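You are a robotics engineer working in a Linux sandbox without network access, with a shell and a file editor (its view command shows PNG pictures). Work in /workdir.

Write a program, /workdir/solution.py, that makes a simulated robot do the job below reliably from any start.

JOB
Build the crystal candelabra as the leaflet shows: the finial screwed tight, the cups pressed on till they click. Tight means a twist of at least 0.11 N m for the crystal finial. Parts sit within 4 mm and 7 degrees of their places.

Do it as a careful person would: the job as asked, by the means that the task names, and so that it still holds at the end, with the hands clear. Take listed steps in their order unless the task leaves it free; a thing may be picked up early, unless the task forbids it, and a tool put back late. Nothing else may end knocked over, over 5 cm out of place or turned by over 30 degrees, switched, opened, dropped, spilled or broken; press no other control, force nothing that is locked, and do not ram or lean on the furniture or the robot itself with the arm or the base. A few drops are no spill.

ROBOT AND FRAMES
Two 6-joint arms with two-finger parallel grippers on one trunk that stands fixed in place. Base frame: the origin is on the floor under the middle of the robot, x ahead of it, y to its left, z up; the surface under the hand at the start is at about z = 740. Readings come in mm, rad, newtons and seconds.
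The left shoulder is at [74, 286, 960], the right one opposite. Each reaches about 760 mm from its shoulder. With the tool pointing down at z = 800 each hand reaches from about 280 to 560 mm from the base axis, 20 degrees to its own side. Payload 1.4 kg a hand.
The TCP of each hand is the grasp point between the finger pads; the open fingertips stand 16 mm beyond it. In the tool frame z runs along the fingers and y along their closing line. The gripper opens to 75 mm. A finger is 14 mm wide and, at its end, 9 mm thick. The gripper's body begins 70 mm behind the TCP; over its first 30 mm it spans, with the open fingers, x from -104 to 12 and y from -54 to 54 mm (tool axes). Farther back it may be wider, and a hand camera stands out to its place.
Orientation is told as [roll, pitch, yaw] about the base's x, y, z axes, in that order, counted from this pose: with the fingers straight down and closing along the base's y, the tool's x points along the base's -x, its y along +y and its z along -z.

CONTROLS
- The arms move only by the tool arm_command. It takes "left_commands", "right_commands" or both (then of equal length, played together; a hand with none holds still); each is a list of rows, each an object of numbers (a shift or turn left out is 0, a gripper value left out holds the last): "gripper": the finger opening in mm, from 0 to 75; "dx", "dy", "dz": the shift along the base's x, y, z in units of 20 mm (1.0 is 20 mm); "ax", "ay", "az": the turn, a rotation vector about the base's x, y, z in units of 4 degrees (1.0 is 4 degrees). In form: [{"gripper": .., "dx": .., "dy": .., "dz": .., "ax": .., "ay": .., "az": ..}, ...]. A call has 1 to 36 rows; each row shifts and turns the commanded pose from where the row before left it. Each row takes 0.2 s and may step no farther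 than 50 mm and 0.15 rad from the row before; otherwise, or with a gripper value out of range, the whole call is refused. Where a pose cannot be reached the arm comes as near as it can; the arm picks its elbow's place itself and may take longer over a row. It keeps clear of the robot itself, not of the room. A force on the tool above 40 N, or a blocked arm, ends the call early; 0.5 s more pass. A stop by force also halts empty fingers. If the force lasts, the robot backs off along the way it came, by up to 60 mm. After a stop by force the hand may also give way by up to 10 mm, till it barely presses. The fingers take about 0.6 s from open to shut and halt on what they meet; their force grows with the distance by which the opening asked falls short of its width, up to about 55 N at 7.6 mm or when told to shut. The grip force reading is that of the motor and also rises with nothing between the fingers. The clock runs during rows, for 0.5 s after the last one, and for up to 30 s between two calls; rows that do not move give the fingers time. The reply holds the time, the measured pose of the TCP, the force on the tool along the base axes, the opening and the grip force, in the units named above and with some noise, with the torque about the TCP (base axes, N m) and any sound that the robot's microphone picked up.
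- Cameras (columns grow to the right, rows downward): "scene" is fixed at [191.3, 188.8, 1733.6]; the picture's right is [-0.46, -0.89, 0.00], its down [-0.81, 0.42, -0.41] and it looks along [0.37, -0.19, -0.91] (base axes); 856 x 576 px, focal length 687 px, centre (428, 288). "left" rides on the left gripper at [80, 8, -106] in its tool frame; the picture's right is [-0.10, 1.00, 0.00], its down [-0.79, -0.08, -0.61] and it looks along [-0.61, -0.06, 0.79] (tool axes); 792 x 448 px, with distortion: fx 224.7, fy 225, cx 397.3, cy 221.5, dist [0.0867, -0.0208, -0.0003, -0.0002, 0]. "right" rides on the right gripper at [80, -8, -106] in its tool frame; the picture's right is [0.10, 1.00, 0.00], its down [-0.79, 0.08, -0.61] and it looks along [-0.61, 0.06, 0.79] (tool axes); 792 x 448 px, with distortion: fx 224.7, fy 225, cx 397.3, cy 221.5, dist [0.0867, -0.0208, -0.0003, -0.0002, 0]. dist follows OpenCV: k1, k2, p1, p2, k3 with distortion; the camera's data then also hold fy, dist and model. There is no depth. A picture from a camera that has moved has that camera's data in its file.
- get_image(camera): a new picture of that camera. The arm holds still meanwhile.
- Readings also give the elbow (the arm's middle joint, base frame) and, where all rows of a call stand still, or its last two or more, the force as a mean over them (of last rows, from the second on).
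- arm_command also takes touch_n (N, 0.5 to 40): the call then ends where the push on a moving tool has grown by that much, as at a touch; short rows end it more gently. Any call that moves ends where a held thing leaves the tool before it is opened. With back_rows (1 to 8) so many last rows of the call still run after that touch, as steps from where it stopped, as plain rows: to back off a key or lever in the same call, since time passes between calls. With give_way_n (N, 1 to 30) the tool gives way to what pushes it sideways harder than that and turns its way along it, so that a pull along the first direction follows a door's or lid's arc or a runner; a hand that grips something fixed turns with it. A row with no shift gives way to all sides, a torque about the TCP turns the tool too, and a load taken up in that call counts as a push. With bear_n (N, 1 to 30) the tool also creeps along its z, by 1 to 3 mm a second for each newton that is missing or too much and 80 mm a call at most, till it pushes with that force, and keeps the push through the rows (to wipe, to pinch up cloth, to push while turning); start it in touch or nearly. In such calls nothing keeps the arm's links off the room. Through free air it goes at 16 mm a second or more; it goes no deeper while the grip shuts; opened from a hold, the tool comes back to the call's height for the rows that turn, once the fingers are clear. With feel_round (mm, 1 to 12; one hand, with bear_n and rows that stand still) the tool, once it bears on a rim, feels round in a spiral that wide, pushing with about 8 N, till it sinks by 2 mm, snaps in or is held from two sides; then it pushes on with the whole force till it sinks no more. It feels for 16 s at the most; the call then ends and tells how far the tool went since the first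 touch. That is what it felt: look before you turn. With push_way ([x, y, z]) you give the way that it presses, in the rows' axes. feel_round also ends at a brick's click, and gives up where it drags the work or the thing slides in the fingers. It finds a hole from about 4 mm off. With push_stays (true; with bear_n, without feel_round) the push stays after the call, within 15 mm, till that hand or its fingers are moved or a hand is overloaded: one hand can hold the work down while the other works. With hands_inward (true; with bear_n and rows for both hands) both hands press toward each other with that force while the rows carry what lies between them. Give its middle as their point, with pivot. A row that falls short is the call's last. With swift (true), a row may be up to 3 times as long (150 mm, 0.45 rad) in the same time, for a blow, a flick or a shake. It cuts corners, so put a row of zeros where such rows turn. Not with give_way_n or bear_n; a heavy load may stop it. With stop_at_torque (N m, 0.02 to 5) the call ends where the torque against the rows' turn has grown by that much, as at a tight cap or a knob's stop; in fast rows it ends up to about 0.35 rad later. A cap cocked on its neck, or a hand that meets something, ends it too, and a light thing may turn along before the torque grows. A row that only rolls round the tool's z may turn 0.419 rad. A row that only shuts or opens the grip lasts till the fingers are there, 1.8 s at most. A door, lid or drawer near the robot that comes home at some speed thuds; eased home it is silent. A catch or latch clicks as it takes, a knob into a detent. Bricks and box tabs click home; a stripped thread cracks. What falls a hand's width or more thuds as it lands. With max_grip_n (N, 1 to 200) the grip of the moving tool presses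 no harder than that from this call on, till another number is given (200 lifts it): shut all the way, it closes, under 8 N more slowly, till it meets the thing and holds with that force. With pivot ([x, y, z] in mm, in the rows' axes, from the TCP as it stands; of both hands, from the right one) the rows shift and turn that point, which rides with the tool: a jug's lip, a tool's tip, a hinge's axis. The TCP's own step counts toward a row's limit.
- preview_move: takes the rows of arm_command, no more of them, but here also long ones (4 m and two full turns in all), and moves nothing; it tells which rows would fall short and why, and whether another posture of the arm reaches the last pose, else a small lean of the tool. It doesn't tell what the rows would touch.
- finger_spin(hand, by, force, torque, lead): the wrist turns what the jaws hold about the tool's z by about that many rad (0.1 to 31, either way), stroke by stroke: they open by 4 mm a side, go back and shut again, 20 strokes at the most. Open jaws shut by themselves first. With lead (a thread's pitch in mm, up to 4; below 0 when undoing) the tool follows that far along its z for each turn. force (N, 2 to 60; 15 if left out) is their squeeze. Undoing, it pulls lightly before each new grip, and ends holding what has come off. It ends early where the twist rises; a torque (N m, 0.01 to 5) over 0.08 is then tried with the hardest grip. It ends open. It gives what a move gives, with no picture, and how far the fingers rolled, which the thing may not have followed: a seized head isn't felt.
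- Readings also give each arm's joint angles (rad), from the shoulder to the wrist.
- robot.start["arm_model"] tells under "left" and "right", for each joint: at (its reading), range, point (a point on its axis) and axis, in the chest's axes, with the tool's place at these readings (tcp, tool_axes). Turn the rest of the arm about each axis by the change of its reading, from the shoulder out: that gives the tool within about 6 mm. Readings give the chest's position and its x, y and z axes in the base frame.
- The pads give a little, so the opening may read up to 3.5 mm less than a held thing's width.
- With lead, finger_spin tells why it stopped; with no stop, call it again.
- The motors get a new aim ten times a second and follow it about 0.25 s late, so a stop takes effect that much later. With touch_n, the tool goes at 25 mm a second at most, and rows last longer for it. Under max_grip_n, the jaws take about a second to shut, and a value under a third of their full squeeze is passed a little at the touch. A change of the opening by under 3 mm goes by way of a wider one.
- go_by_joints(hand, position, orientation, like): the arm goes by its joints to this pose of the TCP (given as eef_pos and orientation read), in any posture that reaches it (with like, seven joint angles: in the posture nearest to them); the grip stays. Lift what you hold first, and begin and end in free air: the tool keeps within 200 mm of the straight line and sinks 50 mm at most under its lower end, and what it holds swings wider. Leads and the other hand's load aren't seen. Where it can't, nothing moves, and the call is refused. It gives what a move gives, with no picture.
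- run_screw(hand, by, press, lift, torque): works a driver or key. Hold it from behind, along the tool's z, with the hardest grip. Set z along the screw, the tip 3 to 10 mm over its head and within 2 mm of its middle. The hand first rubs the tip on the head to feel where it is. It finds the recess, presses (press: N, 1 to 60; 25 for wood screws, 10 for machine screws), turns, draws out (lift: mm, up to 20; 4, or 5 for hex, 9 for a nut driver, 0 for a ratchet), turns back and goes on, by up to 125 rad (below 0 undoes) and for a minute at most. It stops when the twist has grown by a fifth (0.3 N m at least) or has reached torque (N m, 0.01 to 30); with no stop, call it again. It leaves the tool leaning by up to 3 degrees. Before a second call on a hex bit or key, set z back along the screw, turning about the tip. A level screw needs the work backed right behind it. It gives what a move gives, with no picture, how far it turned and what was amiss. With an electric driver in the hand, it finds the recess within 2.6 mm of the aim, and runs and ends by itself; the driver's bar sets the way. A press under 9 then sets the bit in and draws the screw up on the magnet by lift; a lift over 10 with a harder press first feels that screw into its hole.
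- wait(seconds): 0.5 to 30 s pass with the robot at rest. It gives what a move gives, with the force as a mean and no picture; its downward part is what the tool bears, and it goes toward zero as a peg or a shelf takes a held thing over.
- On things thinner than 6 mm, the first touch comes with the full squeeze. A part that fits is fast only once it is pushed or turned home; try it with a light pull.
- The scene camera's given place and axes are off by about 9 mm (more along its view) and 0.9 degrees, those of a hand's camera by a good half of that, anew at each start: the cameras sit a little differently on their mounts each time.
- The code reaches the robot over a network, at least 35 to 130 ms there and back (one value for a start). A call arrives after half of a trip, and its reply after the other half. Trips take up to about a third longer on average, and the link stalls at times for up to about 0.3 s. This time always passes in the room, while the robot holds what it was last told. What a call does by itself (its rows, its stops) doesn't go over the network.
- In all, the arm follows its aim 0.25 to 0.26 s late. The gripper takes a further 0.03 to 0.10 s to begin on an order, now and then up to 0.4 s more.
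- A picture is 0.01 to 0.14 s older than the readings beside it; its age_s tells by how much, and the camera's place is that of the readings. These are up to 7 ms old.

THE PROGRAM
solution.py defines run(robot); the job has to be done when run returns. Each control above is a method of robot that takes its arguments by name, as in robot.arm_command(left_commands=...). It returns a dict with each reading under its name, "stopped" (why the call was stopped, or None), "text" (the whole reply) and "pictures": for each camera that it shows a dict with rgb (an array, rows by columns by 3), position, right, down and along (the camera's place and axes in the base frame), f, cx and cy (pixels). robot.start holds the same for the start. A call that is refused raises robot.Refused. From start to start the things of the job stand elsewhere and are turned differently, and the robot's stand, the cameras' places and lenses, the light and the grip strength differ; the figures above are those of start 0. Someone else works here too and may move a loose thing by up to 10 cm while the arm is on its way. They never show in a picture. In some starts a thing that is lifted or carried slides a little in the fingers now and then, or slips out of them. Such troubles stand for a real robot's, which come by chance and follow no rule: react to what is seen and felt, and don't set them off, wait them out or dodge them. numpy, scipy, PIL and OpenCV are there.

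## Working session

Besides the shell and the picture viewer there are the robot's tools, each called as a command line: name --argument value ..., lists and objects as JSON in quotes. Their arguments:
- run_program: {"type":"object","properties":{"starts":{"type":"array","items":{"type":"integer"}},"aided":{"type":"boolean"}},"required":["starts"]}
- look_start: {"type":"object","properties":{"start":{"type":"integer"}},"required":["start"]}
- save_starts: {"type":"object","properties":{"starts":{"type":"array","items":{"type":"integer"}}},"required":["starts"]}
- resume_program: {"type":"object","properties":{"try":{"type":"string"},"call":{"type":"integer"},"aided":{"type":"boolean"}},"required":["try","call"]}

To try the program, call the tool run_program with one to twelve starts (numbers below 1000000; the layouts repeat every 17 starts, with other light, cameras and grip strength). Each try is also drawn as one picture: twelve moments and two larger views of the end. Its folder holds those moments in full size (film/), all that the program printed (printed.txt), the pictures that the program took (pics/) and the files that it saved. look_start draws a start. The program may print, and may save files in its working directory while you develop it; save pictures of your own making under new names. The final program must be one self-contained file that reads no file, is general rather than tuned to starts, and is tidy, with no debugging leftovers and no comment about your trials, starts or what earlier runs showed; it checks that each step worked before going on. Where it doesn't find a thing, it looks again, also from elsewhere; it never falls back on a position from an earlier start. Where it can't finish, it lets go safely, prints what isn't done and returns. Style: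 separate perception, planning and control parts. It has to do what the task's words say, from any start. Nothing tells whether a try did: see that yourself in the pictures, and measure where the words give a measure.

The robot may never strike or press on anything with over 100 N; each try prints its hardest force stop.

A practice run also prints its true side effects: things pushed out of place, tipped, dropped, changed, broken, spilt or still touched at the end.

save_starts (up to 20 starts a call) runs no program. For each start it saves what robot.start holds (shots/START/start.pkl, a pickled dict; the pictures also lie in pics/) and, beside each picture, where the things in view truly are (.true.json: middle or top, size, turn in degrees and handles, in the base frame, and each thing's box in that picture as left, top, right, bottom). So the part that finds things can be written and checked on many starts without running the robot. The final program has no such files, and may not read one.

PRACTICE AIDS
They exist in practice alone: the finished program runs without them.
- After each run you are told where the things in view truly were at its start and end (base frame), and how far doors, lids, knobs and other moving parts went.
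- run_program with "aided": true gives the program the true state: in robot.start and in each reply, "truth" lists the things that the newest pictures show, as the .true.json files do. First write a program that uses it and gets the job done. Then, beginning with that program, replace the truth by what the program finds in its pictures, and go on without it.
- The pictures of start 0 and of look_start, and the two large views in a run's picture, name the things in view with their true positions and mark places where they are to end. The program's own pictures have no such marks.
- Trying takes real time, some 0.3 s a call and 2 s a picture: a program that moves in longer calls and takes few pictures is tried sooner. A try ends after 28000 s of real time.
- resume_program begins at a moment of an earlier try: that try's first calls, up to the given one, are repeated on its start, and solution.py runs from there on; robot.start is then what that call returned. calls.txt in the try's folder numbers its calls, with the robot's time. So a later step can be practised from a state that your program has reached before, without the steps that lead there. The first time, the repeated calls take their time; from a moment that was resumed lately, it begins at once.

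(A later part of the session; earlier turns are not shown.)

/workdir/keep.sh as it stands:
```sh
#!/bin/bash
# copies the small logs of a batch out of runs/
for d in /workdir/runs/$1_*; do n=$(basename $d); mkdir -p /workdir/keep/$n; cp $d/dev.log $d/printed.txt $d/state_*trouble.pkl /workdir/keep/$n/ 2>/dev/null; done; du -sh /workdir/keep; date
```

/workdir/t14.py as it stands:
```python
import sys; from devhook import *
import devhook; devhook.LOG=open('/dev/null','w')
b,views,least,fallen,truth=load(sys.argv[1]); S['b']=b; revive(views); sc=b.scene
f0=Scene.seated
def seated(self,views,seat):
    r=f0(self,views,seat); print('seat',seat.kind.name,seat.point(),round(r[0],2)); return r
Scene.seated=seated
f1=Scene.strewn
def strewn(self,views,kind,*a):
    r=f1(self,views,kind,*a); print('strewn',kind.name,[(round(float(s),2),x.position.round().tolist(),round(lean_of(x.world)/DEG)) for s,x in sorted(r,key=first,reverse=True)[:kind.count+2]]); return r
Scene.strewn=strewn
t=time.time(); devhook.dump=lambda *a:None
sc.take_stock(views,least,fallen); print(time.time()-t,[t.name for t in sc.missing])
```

run_program --starts '[109,112,113,114,115,116,119,121]' --aided true

```text
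start 109: the program ran to its end; ended at 1284 s after 701 calls; force stops 0; side effects: none; picture: runs/032_start109/film.png
truly, at the start (base frame, mm): candelabra foot middle [495.0, -5.0, 838.0], turned -90.0 degrees; crystal ball bead middle [390.0, 295.0, 765.0], turned -90.0 degrees; rhinestone spacer middle [390.0, 220.0, 754.0], turned -90.0 degrees; pink barrel bead middle [390.0, 150.0, 770.0], turned -90.0 degrees; candelabra crown middle [540.0, 230.0, 770.0], turned -45.0 degrees; pink crystal drop middle [535.0, -150.0, 797.0], turned -90.0 degrees; white taper candle middle [610.0, -150.0, 811.0], turned -90.0 degrees; pink crystal drop middle [535.0, -205.0, 797.0], turned -90.0 degrees; white taper candle middle [610.0, -205.0, 811.0], turned -90.0 degrees; pink crystal drop middle [535.0, -260.0, 797.0], turned -90.0 degrees; white taper candle middle [610.0, -260.0, 811.0], turned -90.0 degrees; pink crystal drop middle [535.0, -315.0, 797.0], turned -90.0 degrees; white taper candle middle [610.0, -315.0, 811.0], turned -90.0 degrees; crystal finial middle [383.0, -230.0, 767.0], turned 180.0 degrees; candle cup middle [455.0, -150.0, 764.0], turned 180.0 degrees; candle cup middle [455.0, -205.0, 764.0], turned 180.0 degrees
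truly, at the end (base frame, mm): candelabra foot middle [493.0, -4.0, 838.0], turned -95.0 degrees; crystal ball bead middle [493.0, -3.0, 799.0], turned -114.0 degrees; rhinestone spacer middle [492.0, -4.0, 822.0], turned -129.0 degrees; pink barrel bead middle [492.0, -4.0, 851.0], turned -106.0 degrees; candelabra crown middle [492.0, -4.0, 894.0], turned -94.0 degrees; pink crystal drop middle [539.0, 38.0, 883.0], turned -108.0 degrees; white taper candle middle [578.0, -9.0, 966.0], turned -64.0 degrees; pink crystal drop middle [532.0, -49.0, 883.0], turned -49.0 degrees; white taper candle middle [609.0, -205.0, 811.0], turned -90.0 degrees; pink crystal drop middle [453.0, 45.0, 883.0], turned -65.0 degrees; white taper candle middle [498.0, 81.0, 966.0], turned -40.0 degrees; pink crystal drop middle [446.0, -43.0, 883.0], turned -79.0 degrees; white taper candle middle [487.0, -89.0, 966.0], turned -60.0 degrees; crystal finial middle [493.0, -4.0, 936.0], turned 155.0 degrees; candle cup middle [577.0, -9.0, 915.0], turned 130.0 degrees; candle cup middle [498.0, 81.0, 915.0], turned 136.0 degrees
follow crown [541.  235.3 746.3] True [499.  201.6 746.3]
A step did not work: the white taper candle is not seen where it was.
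A step did not work: no hand can take the white taper candle.
A step did not work: no hand can take the white taper candle.
A step did not work: no hand can take the white taper candle.
A step did not work: no hand can take the white taper candle.
A step did not work: no hand can take the white taper candle.
A step did not work: no hand can take the white taper candle.
A step did not work: no hand can take the white taper candle.
A step did not work: no hand can take the white taper candle.
A step did not work: no hand can take the white taper candle.
Stopping: too many steps did not work.
Not done: white taper candle.
checkpoint end call 701 t 1284.0 real 2485

start 112: the program ran to its end; ended at 1137 s after 640 calls; force stops 0; side effects: none; picture: runs/032_start112/film.png
truly, at the start (base frame, mm): candelabra foot middle [490.0, -21.0, 838.0], turned -91.0 degrees; crystal ball bead middle [392.0, 281.0, 765.0], turned -91.0 degrees; rhinestone spacer middle [390.0, 206.0, 754.0], turned -91.0 degrees; pink barrel bead middle [388.0, 136.0, 770.0], turned -91.0 degrees; candelabra crown middle [540.0, 213.0, 770.0], turned -46.0 degrees; pink crystal drop middle [526.0, -167.0, 797.0], turned -91.0 degrees; white taper candle middle [601.0, -169.0, 811.0], turned -91.0 degrees; pink crystal drop middle [525.0, -222.0, 797.0], turned -91.0 degrees; white taper candle middle [600.0, -224.0, 811.0], turned -91.0 degrees; pink crystal drop middle [524.0, -277.0, 797.0], turned -91.0 degrees; white taper candle middle [599.0, -279.0, 811.0], turned -91.0 degrees; pink crystal drop middle [522.0, -332.0, 797.0], turned -91.0 degrees; white taper candle middle [597.0, -334.0, 811.0], turned -91.0 degrees; crystal finial middle [372.0, -243.0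, 767.0], turned 179.0 degrees; candle cup middle [446.0, -165.0, 764.0], turned 179.0 degrees; candle cup middle [445.0, -220.0, 764.0], turned 179.0 degrees
truly, at the end (base frame, mm): candelabra foot middle [500.0, -2.0, 838.0], turned 176.0 degrees; crystal ball bead middle [500.0, -2.0, 799.0], turned 155.0 degrees; rhinestone spacer middle [500.0, -2.0, 822.0], turned -180.0 degrees; pink barrel bead middle [500.0, -2.0, 851.0], turned 167.0 degrees; candelabra crown middle [500.0, -3.0, 894.0], turned 178.0 degrees; pink crystal drop middle [546.0, 41.0, 883.0], turned -94.0 degrees; white taper candle middle [584.0, -6.0, 966.0], turned -52.0 degrees; pink crystal drop middle [543.0, -47.0, 883.0], turned -35.0 degrees; white taper candle middle [503.0, 82.0, 966.0], turned -23.0 degrees; pink crystal drop middle [458.0, 45.0, 883.0], turned -51.0 degrees; white taper candle middle [496.0, -88.0, 966.0], turned -34.0 degrees; pink crystal drop middle [454.0, -44.0, 883.0], turned -64.0 degrees; white taper candle middle [415.0, 1.0, 966.0], turned -59.0 degrees; crystal finial middle [500.0, -2.0, 936.0], turned 63.0 degrees; candle cup middle [585.0, -6.0, 915.0], turned -171.0 degrees; candle cup middle [503.0, 82.0, 915.0], turned 172.0 degrees
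A step did not work: the right hand stopped: stopped in row 4 (right hand): the arm was blocked; the commanded pose is now the measured one.
The candelabra is built.
checkpoint end call 640 t 1137.4 real 2271

start 113: the program ran to its end; ended at 1224 s after 670 calls; force stops 0; side effects: none; picture: runs/032_start113/film.png
truly, at the start (base frame, mm): candelabra foot middle [495.0, -5.0, 838.0], turned -90.0 degrees; crystal ball bead middle [390.0, 295.0, 765.0], turned -90.0 degrees; rhinestone spacer middle [390.0, 220.0, 754.0], turned -90.0 degrees; pink barrel bead middle [390.0, 150.0, 770.0], turned -90.0 degrees; candelabra crown middle [540.0, 230.0, 770.0], turned -45.0 degrees; pink crystal drop middle [535.0, -150.0, 797.0], turned -90.0 degrees; white taper candle middle [610.0, -150.0, 811.0], turned -90.0 degrees; pink crystal drop middle [535.0, -205.0, 797.0], turned -90.0 degrees; white taper candle middle [610.0, -205.0, 811.0], turned -90.0 degrees; pink crystal drop middle [535.0, -260.0, 797.0], turned -90.0 degrees; white taper candle middle [610.0, -260.0, 811.0], turned -90.0 degrees; pink crystal drop middle [535.0, -315.0, 797.0], turned -90.0 degrees; white taper candle middle [610.0, -315.0, 811.0], turned -90.0 degrees; crystal finial middle [383.0, -230.0, 767.0], turned 180.0 degrees; candle cup middle [455.0, -150.0, 764.0], turned 180.0 degrees; candle cup middle [455.0, -205.0, 764.0], turned 180.0 degrees
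truly, at the end (base frame, mm): candelabra foot middle [495.0, -3.0, 838.0], turned -94.0 degrees; crystal ball bead middle [495.0, -3.0, 799.0], turned 155.0 degrees; rhinestone spacer middle [495.0, -3.0, 822.0], turned -90.0 degrees; pink barrel bead middle [495.0, -3.0, 851.0], turned -105.0 degrees; candelabra crown middle [495.0, -3.0, 894.0], turned -92.0 degrees; pink crystal drop middle [540.0, 41.0, 883.0], turned -106.0 degrees; white taper candle middle [581.0, -6.0, 966.0], turned -63.0 degrees; pink crystal drop middle [539.0, -48.0, 883.0], turned -35.0 degrees; white taper candle middle [498.0, 82.0, 966.0], turned -32.0 degrees; pink crystal drop middle [454.0, 43.0, 883.0], turned -63.0 degrees; white taper candle middle [493.0, -88.0, 966.0], turned -43.0 degrees; pink crystal drop middle [450.0, -43.0, 883.0], turned -65.0 degrees; white taper candle middle [411.0, 0.0, 966.0], turned -46.0 degrees; crystal finial middle [495.0, -3.0, 936.0], turned 158.0 degrees; candle cup middle [580.0, -6.0, 915.0], turned 155.0 degrees; candle cup middle [498.0, 82.0, 915.0], turned 173.0 degrees
A step did not work: the left hand stopped: stopped in row 10 (left hand): the held thing left the tool; the commanded pose is now the measured one.
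A step did not work: the crystal ball bead has been moved.
A step did not work: the left hand stopped: left hand out of reach, approached as far as the arm can: row 5 (row 5: the arm would meet the other arm; short by 6.0 mm and 0.0 rad).
The candelabra is built.
checkpoint end call 670 t 1223.7 real 2310

start 114: the program ran to its end; ended at 1106 s after 625 calls; force stops 0; side effects: none; picture: runs/032_start114/film.png
truly, at the start (base frame, mm): candelabra foot middle [495.0, -5.0, 838.0], turned -90.0 degrees; crystal ball bead middle [390.0, 295.0, 765.0], turned -90.0 degrees; rhinestone spacer middle [390.0, 220.0, 754.0], turned -90.0 degrees; pink barrel bead middle [390.0, 150.0, 770.0], turned -90.0 degrees; candelabra crown middle [540.0, 230.0, 770.0], turned -45.0 degrees; pink crystal drop middle [535.0, -150.0, 797.0], turned -90.0 degrees; white taper candle middle [610.0, -150.0, 811.0], turned -90.0 degrees; pink crystal drop middle [535.0, -205.0, 797.0], turned -90.0 degrees; white taper candle middle [610.0, -205.0, 811.0], turned -90.0 degrees; pink crystal drop middle [535.0, -260.0, 797.0], turned -90.0 degrees; white taper candle middle [610.0, -260.0, 811.0], turned -90.0 degrees; pink crystal drop middle [535.0, -315.0, 797.0], turned -90.0 degrees; white taper candle middle [610.0, -315.0, 811.0], turned -90.0 degrees; crystal finial middle [383.0, -230.0, 767.0], turned 180.0 degrees; candle cup middle [455.0, -150.0, 764.0], turned 180.0 degrees; candle cup middle [455.0, -205.0, 764.0], turned 180.0 degrees
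truly, at the end (base frame, mm): candelabra foot middle [494.0, -6.0, 838.0], turned -94.0 degrees; crystal ball bead middle [493.0, -6.0, 799.0], turned -115.0 degrees; rhinestone spacer middle [493.0, -6.0, 822.0], turned -115.0 degrees; pink barrel bead middle [493.0, -6.0, 851.0], turned -105.0 degrees; candelabra crown middle [494.0, -6.0, 894.0], turned -92.0 degrees; pink crystal drop middle [539.0, 37.0, 883.0], turned -107.0 degrees; white taper candle middle [579.0, -10.0, 966.0], turned -63.0 degrees; pink crystal drop middle [537.0, -50.0, 883.0], turned -96.0 degrees; white taper candle middle [497.0, 79.0, 966.0], turned -34.0 degrees; pink crystal drop middle [453.0, 41.0, 883.0], turned -52.0 degrees; white taper candle middle [490.0, -91.0, 966.0], turned -27.0 degrees; pink crystal drop middle [448.0, -48.0, 883.0], turned -54.0 degrees; white taper candle middle [409.0, -3.0, 966.0], turned -60.0 degrees; crystal finial middle [494.0, -6.0, 936.0], turned -176.0 degrees; candle cup middle [579.0, -10.0, 915.0], turned 153.0 degrees; candle cup middle [497.0, 79.0, 915.0], turned 172.0 degrees
follow crystal finial [ 387.5 -228.1  746.4] True [ 398.3 -187.4  746.4]
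A step did not work: the crystal finial has been moved.
follow crystal finial [ 397.8 -195.1  746.4] True [ 403.7 -168.   746.4]
A step did not work: the crystal finial has been moved.
The candelabra is built.
checkpoint end call 625 t 1106.4 real 2230

start 115: the program ran to its end; ended at 1203 s after 710 calls; force stops 0; side effects: none; picture: runs/032_start115/film.png
truly, at the start (base frame, mm): candelabra foot middle [495.0, -5.0, 838.0], turned -90.0 degrees; crystal ball bead middle [390.0, 295.0, 765.0], turned -90.0 degrees; rhinestone spacer middle [390.0, 220.0, 754.0], turned -90.0 degrees; pink barrel bead middle [390.0, 150.0, 770.0], turned -90.0 degrees; candelabra crown middle [540.0, 230.0, 770.0], turned -45.0 degrees; pink crystal drop middle [535.0, -150.0, 797.0], turned -90.0 degrees; white taper candle middle [610.0, -150.0, 811.0], turned -90.0 degrees; pink crystal drop middle [535.0, -205.0, 797.0], turned -90.0 degrees; white taper candle middle [610.0, -205.0, 811.0], turned -90.0 degrees; pink crystal drop middle [535.0, -260.0, 797.0], turned -90.0 degrees; white taper candle middle [610.0, -260.0, 811.0], turned -90.0 degrees; pink crystal drop middle [535.0, -315.0, 797.0], turned -90.0 degrees; white taper candle middle [610.0, -315.0, 811.0], turned -90.0 degrees; crystal finial middle [383.0, -230.0, 767.0], turned 180.0 degrees; candle cup middle [455.0, -150.0, 764.0], turned 180.0 degrees; candle cup middle [455.0, -205.0, 764.0], turned 180.0 degrees
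truly, at the end (base frame, mm): candelabra foot middle [496.0, -7.0, 838.0], turned -91.0 degrees; crystal ball bead middle [495.0, -7.0, 799.0], turned -111.0 degrees; rhinestone spacer middle [496.0, -6.0, 822.0], turned -87.0 degrees; pink barrel bead middle [495.0, -7.0, 851.0], turned -101.0 degrees; candelabra crown middle [496.0, -7.0, 894.0], turned -89.0 degrees; pink crystal drop middle [539.0, 39.0, 883.0], turned -103.0 degrees; white taper candle middle [582.0, -5.0, 966.0], turned -64.0 degrees; pink crystal drop middle [541.0, -50.0, 883.0], turned -45.0 degrees; white taper candle middle [498.0, -92.0, 966.0], turned -52.0 degrees; pink crystal drop middle [451.0, 35.0, 883.0], turned -48.0 degrees; white taper candle middle [494.0, 78.0, 966.0], turned -17.0 degrees; pink crystal drop middle [453.0, -52.0, 883.0], turned -61.0 degrees; white taper candle middle [411.0, -9.0, 966.0], turned -37.0 degrees; crystal finial middle [496.0, -7.0, 936.0], turned 158.0 degrees; candle cup middle [581.0, -5.0, 915.0], turned 169.0 degrees; candle cup middle [499.0, -92.0, 915.0], turned 168.0 degrees
A step did not work: the right hand stopped: stopped in row 4 (right hand): the arm was blocked; the commanded pose is now the measured one.
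A step did not work: the cup does not click.
A step did not work: the cup does not click.
The candelabra is built.
checkpoint end call 710 t 1202.6 real 2492

start 116: the program ran to its end; ended at 1105 s after 616 calls; force stops 0; side effects: none; picture: runs/032_start116/film.png
truly, at the start (base frame, mm): candelabra foot middle [495.0, -5.0, 838.0], turned -90.0 degrees; crystal ball bead middle [390.0, 295.0, 765.0], turned -90.0 degrees; rhinestone spacer middle [390.0, 220.0, 754.0], turned -90.0 degrees; pink barrel bead middle [390.0, 150.0, 770.0], turned -90.0 degrees; candelabra crown middle [540.0, 230.0, 770.0], turned -45.0 degrees; pink crystal drop middle [535.0, -150.0, 797.0], turned -90.0 degrees; white taper candle middle [610.0, -150.0, 811.0], turned -90.0 degrees; pink crystal drop middle [535.0, -205.0, 797.0], turned -90.0 degrees; white taper candle middle [610.0, -205.0, 811.0], turned -90.0 degrees; pink crystal drop middle [535.0, -260.0, 797.0], turned -90.0 degrees; white taper candle middle [610.0, -260.0, 811.0], turned -90.0 degrees; pink crystal drop middle [535.0, -315.0, 797.0], turned -90.0 degrees; white taper candle middle [610.0, -315.0, 811.0], turned -90.0 degrees; crystal finial middle [383.0, -230.0, 767.0], turned 180.0 degrees; candle cup middle [455.0, -150.0, 764.0], turned 180.0 degrees; candle cup middle [455.0, -205.0, 764.0], turned 180.0 degrees
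truly, at the end (base frame, mm): candelabra foot middle [495.0, -7.0, 838.0], turned -93.0 degrees; crystal ball bead middle [495.0, -6.0, 799.0], turned -114.0 degrees; rhinestone spacer middle [495.0, -6.0, 822.0], turned -114.0 degrees; pink barrel bead middle [495.0, -6.0, 851.0], turned -104.0 degrees; candelabra crown middle [495.0, -7.0, 894.0], turned -92.0 degrees; pink crystal drop middle [540.0, 37.0, 883.0], turned -106.0 degrees; white taper candle middle [581.0, -9.0, 966.0], turned -51.0 degrees; pink crystal drop middle [538.0, -51.0, 883.0], turned -48.0 degrees; white taper candle middle [498.0, 78.0, 966.0], turned -34.0 degrees; pink crystal drop middle [453.0, 39.0, 883.0], turned -52.0 degrees; white taper candle middle [493.0, -92.0, 966.0], turned -31.0 degrees; pink crystal drop middle [452.0, -49.0, 883.0], turned -65.0 degrees; white taper candle middle [410.0, -4.0, 966.0], turned -58.0 degrees; crystal finial middle [495.0, -7.0, 936.0], turned 157.0 degrees; candle cup middle [580.0, -10.0, 915.0], turned 153.0 degrees; candle cup middle [498.0, 78.0, 915.0], turned 136.0 degrees
The candelabra is built.
checkpoint end call 616 t 1104.5 real 2108

start 119: the program ran to its end; ended at 1268 s after 658 calls; force stops 0; side effects: none; picture: runs/032_start119/film.png
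truly, at the start (base frame, mm): candelabra foot middle [495.0, -5.0, 838.0], turned -90.0 degrees; crystal ball bead middle [390.0, 295.0, 765.0], turned -90.0 degrees; rhinestone spacer middle [390.0, 220.0, 754.0], turned -90.0 degrees; pink barrel bead middle [390.0, 150.0, 770.0], turned -90.0 degrees; candelabra crown middle [540.0, 230.0, 770.0], turned -45.0 degrees; pink crystal drop middle [535.0, -150.0, 797.0], turned -90.0 degrees; white taper candle middle [610.0, -150.0, 811.0], turned -90.0 degrees; pink crystal drop middle [535.0, -205.0, 797.0], turned -90.0 degrees; white taper candle middle [610.0, -205.0, 811.0], turned -90.0 degrees; pink crystal drop middle [535.0, -260.0, 797.0], turned -90.0 degrees; white taper candle middle [610.0, -260.0, 811.0], turned -90.0 degrees; pink crystal drop middle [535.0, -315.0, 797.0], turned -90.0 degrees; white taper candle middle [610.0, -315.0, 811.0], turned -90.0 degrees; crystal finial middle [383.0, -230.0, 767.0], turned 180.0 degrees; candle cup middle [455.0, -150.0, 764.0], turned 180.0 degrees; candle cup middle [455.0, -205.0, 764.0], turned 180.0 degrees
truly, at the end (base frame, mm): candelabra foot middle [496.0, -5.0, 838.0], turned -92.0 degrees; crystal ball bead middle [496.0, -5.0, 799.0], turned -114.0 degrees; rhinestone spacer middle [495.0, -5.0, 822.0], turned -88.0 degrees; pink barrel bead middle [496.0, -5.0, 851.0], turned -102.0 degrees; candelabra crown middle [496.0, -5.0, 894.0], turned -91.0 degrees; pink crystal drop middle [540.0, -49.0, 883.0], turned -78.0 degrees; white taper candle middle [495.0, -90.0, 966.0], turned -67.0 degrees; pink crystal drop middle [539.0, 39.0, 883.0], turned -51.0 degrees; white taper candle middle [581.0, -6.0, 966.0], turned -93.0 degrees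; pink crystal drop middle [451.0, -48.0, 883.0], turned -35.0 degrees; white taper candle middle [497.0, 80.0, 966.0], turned -28.0 degrees; pink crystal drop middle [451.0, 37.0, 883.0], turned -45.0 degrees; white taper candle middle [610.0, -316.0, 811.0], turned -90.0 degrees; crystal finial middle [496.0, -5.0, 936.0], turned 156.0 degrees; candle cup middle [581.0, -6.0, 915.0], turned 141.0 degrees; candle cup middle [495.0, -90.0, 915.0], turned 157.0 degrees
follow crown [540.8 226.6 750.9] True [523.8 201.9 750.9]
A step did not work: the white taper candle is not seen where it was.
A step did not work: no hand can take the white taper candle.
A step did not work: no hand can take the white taper candle.
A step did not work: no hand can take the white taper candle.
A step did not work: no hand can take the white taper candle.
A step did not work: no hand can take the white taper candle.
A step did not work: no hand can take the white taper candle.
A step did not work: no hand can take the white taper candle.
A step did not work: no hand can take the white taper candle.
A step did not work: no hand can take the white taper candle.
Stopping: too many steps did not work.
Not done: white taper candle.
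checkpoint end call 658 t 1268.4 real 2405

start 121: the program ran to its end; ended at 1181 s after 662 calls; force stops 0; side effects: none; picture: runs/032_start121/film.png
truly, at the start (base frame, mm): candelabra foot middle [490.0, -17.0, 838.0], turned -89.0 degrees; crystal ball bead middle [382.0, 282.0, 765.0], turned -89.0 degrees; rhinestone spacer middle [383.0, 207.0, 754.0], turned -89.0 degrees; pink barrel bead middle [384.0, 137.0, 770.0], turned -89.0 degrees; candelabra crown middle [533.0, 218.0, 770.0], turned -44.0 degrees; pink crystal drop middle [531.0, -162.0, 797.0], turned -89.0 degrees; white taper candle middle [606.0, -161.0, 811.0], turned -89.0 degrees; pink crystal drop middle [532.0, -217.0, 797.0], turned -89.0 degrees; white taper candle middle [607.0, -216.0, 811.0], turned -89.0 degrees; pink crystal drop middle [532.0, -272.0, 797.0], turned -89.0 degrees; white taper candle middle [607.0, -271.0, 811.0], turned -89.0 degrees; pink crystal drop middle [533.0, -327.0, 797.0], turned -89.0 degrees; white taper candle middle [608.0, -326.0, 811.0], turned -89.0 degrees; crystal finial middle [380.0, -243.0, 767.0], turned -179.0 degrees; candle cup middle [451.0, -163.0, 764.0], turned -179.0 degrees; candle cup middle [452.0, -218.0, 764.0], turned -179.0 degrees
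truly, at the end (base frame, mm): candelabra foot middle [486.0, -17.0, 838.0], turned -90.0 degrees; crystal ball bead middle [486.0, -16.0, 799.0], turned -112.0 degrees; rhinestone spacer middle [486.0, -16.0, 822.0], turned -112.0 degrees; pink barrel bead middle [486.0, -17.0, 851.0], turned -101.0 degrees; candelabra crown middle [486.0, -17.0, 894.0], turned -89.0 degrees; pink crystal drop middle [532.0, -58.0, 883.0], turned -90.0 degrees; white taper candle middle [571.0, -15.0, 966.0], turned -75.0 degrees; pink crystal drop middle [528.0, 29.0, 883.0], turned -52.0 degrees; white taper candle middle [488.0, -102.0, 966.0], turned -60.0 degrees; pink crystal drop middle [442.0, -60.0, 883.0], turned -36.0 degrees; white taper candle middle [484.0, 68.0, 966.0], turned -16.0 degrees; pink crystal drop middle [440.0, 28.0, 883.0], turned -45.0 degrees; white taper candle middle [401.0, -18.0, 966.0], turned -58.0 degrees; crystal finial middle [486.0, -17.0, 936.0], turned 162.0 degrees; candle cup middle [571.0, -15.0, 915.0], turned 131.0 degrees; candle cup middle [488.0, -102.0, 915.0], turned 158.0 degrees
follow crown [542.3 228.8 742.8] True [521.  174.3 742.8]
set down white taper candle held at 42
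The candelabra is built.
checkpoint end call 662 t 1180.5 real 2301
```

```bash
cd /workdir && ls runs | tail -8 && ./keep.sh $(ls runs | tail -1 | cut -c1-3)
```

```text
032_start109
032_start112
032_start113
032_start114
032_start115
032_start116
032_start119
032_start121
3.1M	/workdir/keep
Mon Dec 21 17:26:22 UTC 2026
```

```bash
cd /workdir && for s in 109 119; do echo "=== $s"; grep -n "## stock\|## pick white\|not seen\|LOW.*candle\|follow" runs/032_start$s/dev.log | cut -c1-260 | head -34; done
```

```text
=== 109
9:## stock ['pink crystal drop', 'white taper candle', 'white taper candle'] [('foot', [496.0, 1.0, 746.0], 0), ('rack', [532.0, -226.0, 746.0], 0), ('bead', [391.0, 300.0, 746.0], 0), ('spacer', [391.0, 225.0, 746.0], 0), ('bead', [391.0, 155.0, 746.0], 0), (
15:follow rack [ 532.5 -226.2  746.3] False [ 532.5 -226.2  746.3]
19:follow rack [ 532.5 -226.2  746.3] False [ 532.5 -226.2  746.3]
23:follow rack [ 532.5 -226.2  746.3] False [ 532.5 -226.2  746.3]
28:     LOW rack@532,-226:0.36/209 drop@531,-253:0.26/22 candle@614,-148:0.17/26
30:follow rack [ 532.5 -226.2  746.3] False [ 532.5 -226.2  746.3]
32:     LOW rack@532,-226:0.33/175 drop@531,-253:0.28/16 candle@614,-148:0.16/42
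33:## stock ['pink crystal drop'] [('candle', [613.0, -254.0, 746.0], 0), ('candle', [658.0, 72.0, 749.0], 90)]
35:follow rack [ 532.8 -225.8  746.3] False [ 532.8 -225.8  746.3]
40:     LOW candle@658,72:0.39/38
46:follow rack [ 532.8 -225.8  746.3] False [ 532.8 -225.8  746.3]
52:## stock [] [('drop', [529.0, -307.0, 758.0], 1)]
55:## follow crown [541.  235.3 746.3] True [499.  201.6 746.3]
68:follow rack [ 534.3 -225.7  746.3] True [ 537.8 -226.4  746.3]
70:     LOW drop@543,-254:0.26/26 candle@613,-195:0.21/59 candle@609,-140:0.39/64 candle@658,71:0.34/33
76:follow white taper candle [658.4  71.  748.9] False [658.4  71.  748.9]
78:     LOW drop@543,-254:0.27/27 candle@613,-195:0.19/59 candle@609,-140:0.37/64 candle@658,71:0.31/36
95:     LOW drop@543,-254:0.27/29 candle@613,-195:0.16/29 candle@609,-140:0.32/64 candle@658,71:0.43/64
102:     LOW candle@613,-195:0.15/17
111:     LOW candle@613,-195:0.15/16
116:follow white taper candle [658.4  71.  748.9] False [658.4  71.  748.9]
118:     LOW drop@535,-144:0.32/26 drop@543,-254:0.24/17 candle@613,-195:0.16/31 candle@609,-140:0.38/68 candle@658,71:0.26/51
124:follow white taper candle [658.4  71.  748.9] False [658.4  71.  748.9]
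126:     LOW drop@535,-144:0.33/25 drop@543,-254:0.26/18 candle@613,-195:0.18/31 candle@609,-140:0.36/70 candle@658,71:0.27/54
142:     LOW drop@535,-144:0.31/29 drop@543,-254:0.24/21 candle@609,-140:0.27/57 candle@658,71:0.41/82
148:follow white taper candle [658.4  71.  748.9] False [658.4  71.  748.9]
150:     LOW foot@497,0:0.42/67 candle@658,71:0.18/27
161:follow white taper candle [658.4  71.  748.9] False [658.4  71.  748.9]
163:     LOW drop@535,-144:0.29/26 drop@543,-254:0.27/16 candle@613,-195:0.17/31 candle@609,-140:0.38/67 candle@658,71:0.24/41
169:follow white taper candle [658.4  71.  748.9] False [658.4  71.  748.9]
171:     LOW drop@535,-144:0.36/26 drop@543,-254:0.25/17 candle@613,-195:0.19/31 candle@609,-140:0.37/69 candle@658,71:0.24/45
187:     LOW drop@535,-144:0.33/26 drop@543,-254:0.23/20 candle@609,-140:0.26/52 candle@658,71:0.42/82
204:follow white taper candle [658.4  71.  748.9] False [658.4  71.  748.9]
206:     LOW drop@543,-254:0.23/18 candle@613,-195:0.14/32 candle@609,-140:0.13/31 candle@658,71:0.27/35
=== 119
9:## stock ['pink crystal drop', 'pink crystal drop', 'white taper candle', 'white taper candle'] [('foot', [495.0, -8.0, 751.0], 0), ('rack', [527.0, -234.0, 751.0], 0), ('bead', [391.0, 292.0, 751.0], 0), ('spacer', [391.0, 217.0, 751.0], 0), ('bead', [391.0
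11:follow rack [ 527.  -233.6  750.9] False [ 527.  -233.6  750.9]
16:follow rack [ 527.  -233.6  750.9] False [ 527.  -233.6  750.9]
20:follow rack [ 527.  -233.6  750.9] False [ 527.  -233.6  750.9]
24:follow rack [ 527.  -233.6  750.9] False [ 527.  -233.6  750.9]
28:follow rack [ 527.  -233.6  750.9] False [ 527.  -233.6  750.9]
30:     LOW rack@527,-234:0.25/192 candle@614,-160:0.10/27
32:follow rack [ 527.  -233.6  750.9] False [ 527.  -233.6  750.9]
34:     LOW rack@527,-234:0.22/179 candle@614,-160:0.14/40
35:## stock ['pink crystal drop', 'pink crystal drop', 'rack'] [('candle', [610.0, -208.0, 751.0], 0), ('candle', [655.0, 185.0, 754.0], 90)]
37:follow white taper candle [655.  185.  753.5] False [655.  185.  753.5]
39:     LOW candle@610,-208:0.33/26 candle@655,185:0.23/28
41:follow white taper candle [655.  185.  753.5] False [655.  185.  753.5]
43:     LOW candle@655,185:0.27/36
45:follow white taper candle [655.  185.  753.5] False [655.  185.  753.5]
47:     LOW candle@655,185:0.23/30
50:     LOW candle@610,-208:0.37/37 candle@655,185:0.30/23
52:follow white taper candle [655.  185.  753.5] False [655.  185.  753.5]
54:     LOW candle@610,-208:0.42/40 candle@655,185:0.24/18
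57:     LOW candle@610,-208:0.37/42
58:## stock [] [('drop', [533.0, -263.0, 763.0], 1), ('drop', [532.0, -317.0, 763.0], 1), ('rack', [533.0, -235.0, 751.0], 0)]
61:## follow crown [540.8 226.6 750.9] True [523.8 201.9 750.9]
74:follow white taper candle [655.8 184.  753.5] False [655.8 184.  753.5]
76:     LOW candle@610,-207:0.12/36 candle@656,184:0.29/29
82:follow white taper candle [655.8 184.  753.5] False [655.8 184.  753.5]
84:     LOW candle@610,-207:0.10/35 candle@656,184:0.26/36
108:follow white taper candle [655.8 184.  753.5] False [655.8 184.  753.5]
110:     LOW candle@612,-153:0.31/63 candle@610,-207:0.06/17 candle@656,184:0.11/49
129:follow white taper candle [655.8 184.  753.5] False [655.8 184.  753.5]
131:     LOW drop@532,-317:0.28/16 candle@610,-207:0.11/36 candle@656,184:0.29/32
137:follow white taper candle [655.8 184.  753.5] False [655.8 184.  753.5]
139:     LOW drop@532,-317:0.27/16 candle@610,-207:0.12/35 candle@656,184:0.27/42
165:follow white taper candle [655.8 184.  753.5] False [655.8 184.  753.5]
167:     LOW candle@612,-153:0.29/49 candle@610,-207:0.08/17 candle@656,184:0.17/55
```

```bash
cd /workdir && export OMP_NUM_THREADS=1 OPENBLAS_NUM_THREADS=1; ls runs/032_start109/looks/stock* runs/032_start119/looks/stock*; for s in 109 119; do python3 t14.py runs/032_start$s/looks/stock_8.pkl | grep -i "rack\|drop\|candle [ \[]"; done; python3 - <<'EOF'
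import cv2,numpy as np
a=cv2.imread('runs/032_start109/looks/009.jpg'); b=cv2.imread('runs/032_start119/looks/009.jpg')
print(a.shape); cv2.imwrite('tmp/a.png',np.vstack([a,b])[:, 200:1500])
EOF
```

```text
runs/032_start109/looks/stock_21.pkl
runs/032_start109/looks/stock_33.pkl
runs/032_start109/looks/stock_635.pkl
runs/032_start109/looks/stock_679.pkl
runs/032_start109/looks/stock_695.pkl
runs/032_start109/looks/stock_8.pkl
runs/032_start119/looks/stock_21.pkl
runs/032_start119/looks/stock_33.pkl
runs/032_start119/looks/stock_595.pkl
runs/032_start119/looks/stock_636.pkl
runs/032_start119/looks/stock_652.pkl
runs/032_start119/looks/stock_8.pkl
strewn rack [(0.39, [532.0, -226.0, 746.0], 0)]
seat pink crystal drop [ 525.9 -308.4  758.3] 0.36
seat pink crystal drop [ 530.3 -253.6  758.3] 0.44
seat pink crystal drop [ 534.6 -198.8  758.3] 0.69
seat pink crystal drop [ 539.  -143.9  758.3] 0.68
seat white taper candle [ 600.7 -314.4  754.3] 0.28
seat white taper candle [ 605.1 -259.5  754.3] 0.28
seat white taper candle [ 609.4 -204.7  754.3] 0.7
seat white taper candle [ 613.8 -149.9  754.3] 0.62
20.771318197250366 ['pink crystal drop', 'white taper candle', 'white taper candle']
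strewn rack [(0.34, [527.0, -234.0, 751.0], 0)]
seat pink crystal drop [ 515.7 -315.3  762.9] 0.25
seat pink crystal drop [ 523.2 -260.8  762.9] 0.31
seat pink crystal drop [ 530.7 -206.3  762.9] 0.59
seat pink crystal drop [ 538.3 -151.9  762.9] 0.61
seat white taper candle [ 590.  -325.6  758.9] 0.24
seat white taper candle [ 597.5 -271.1  758.9] 0.34
seat white taper candle [ 605.  -216.6  758.9] 0.53
seat white taper candle [ 612.6 -162.1  758.9] 0.54
21.44775104522705 ['pink crystal drop', 'pink crystal drop', 'white taper candle', 'white taper candle']
(896, 1584, 3)
```

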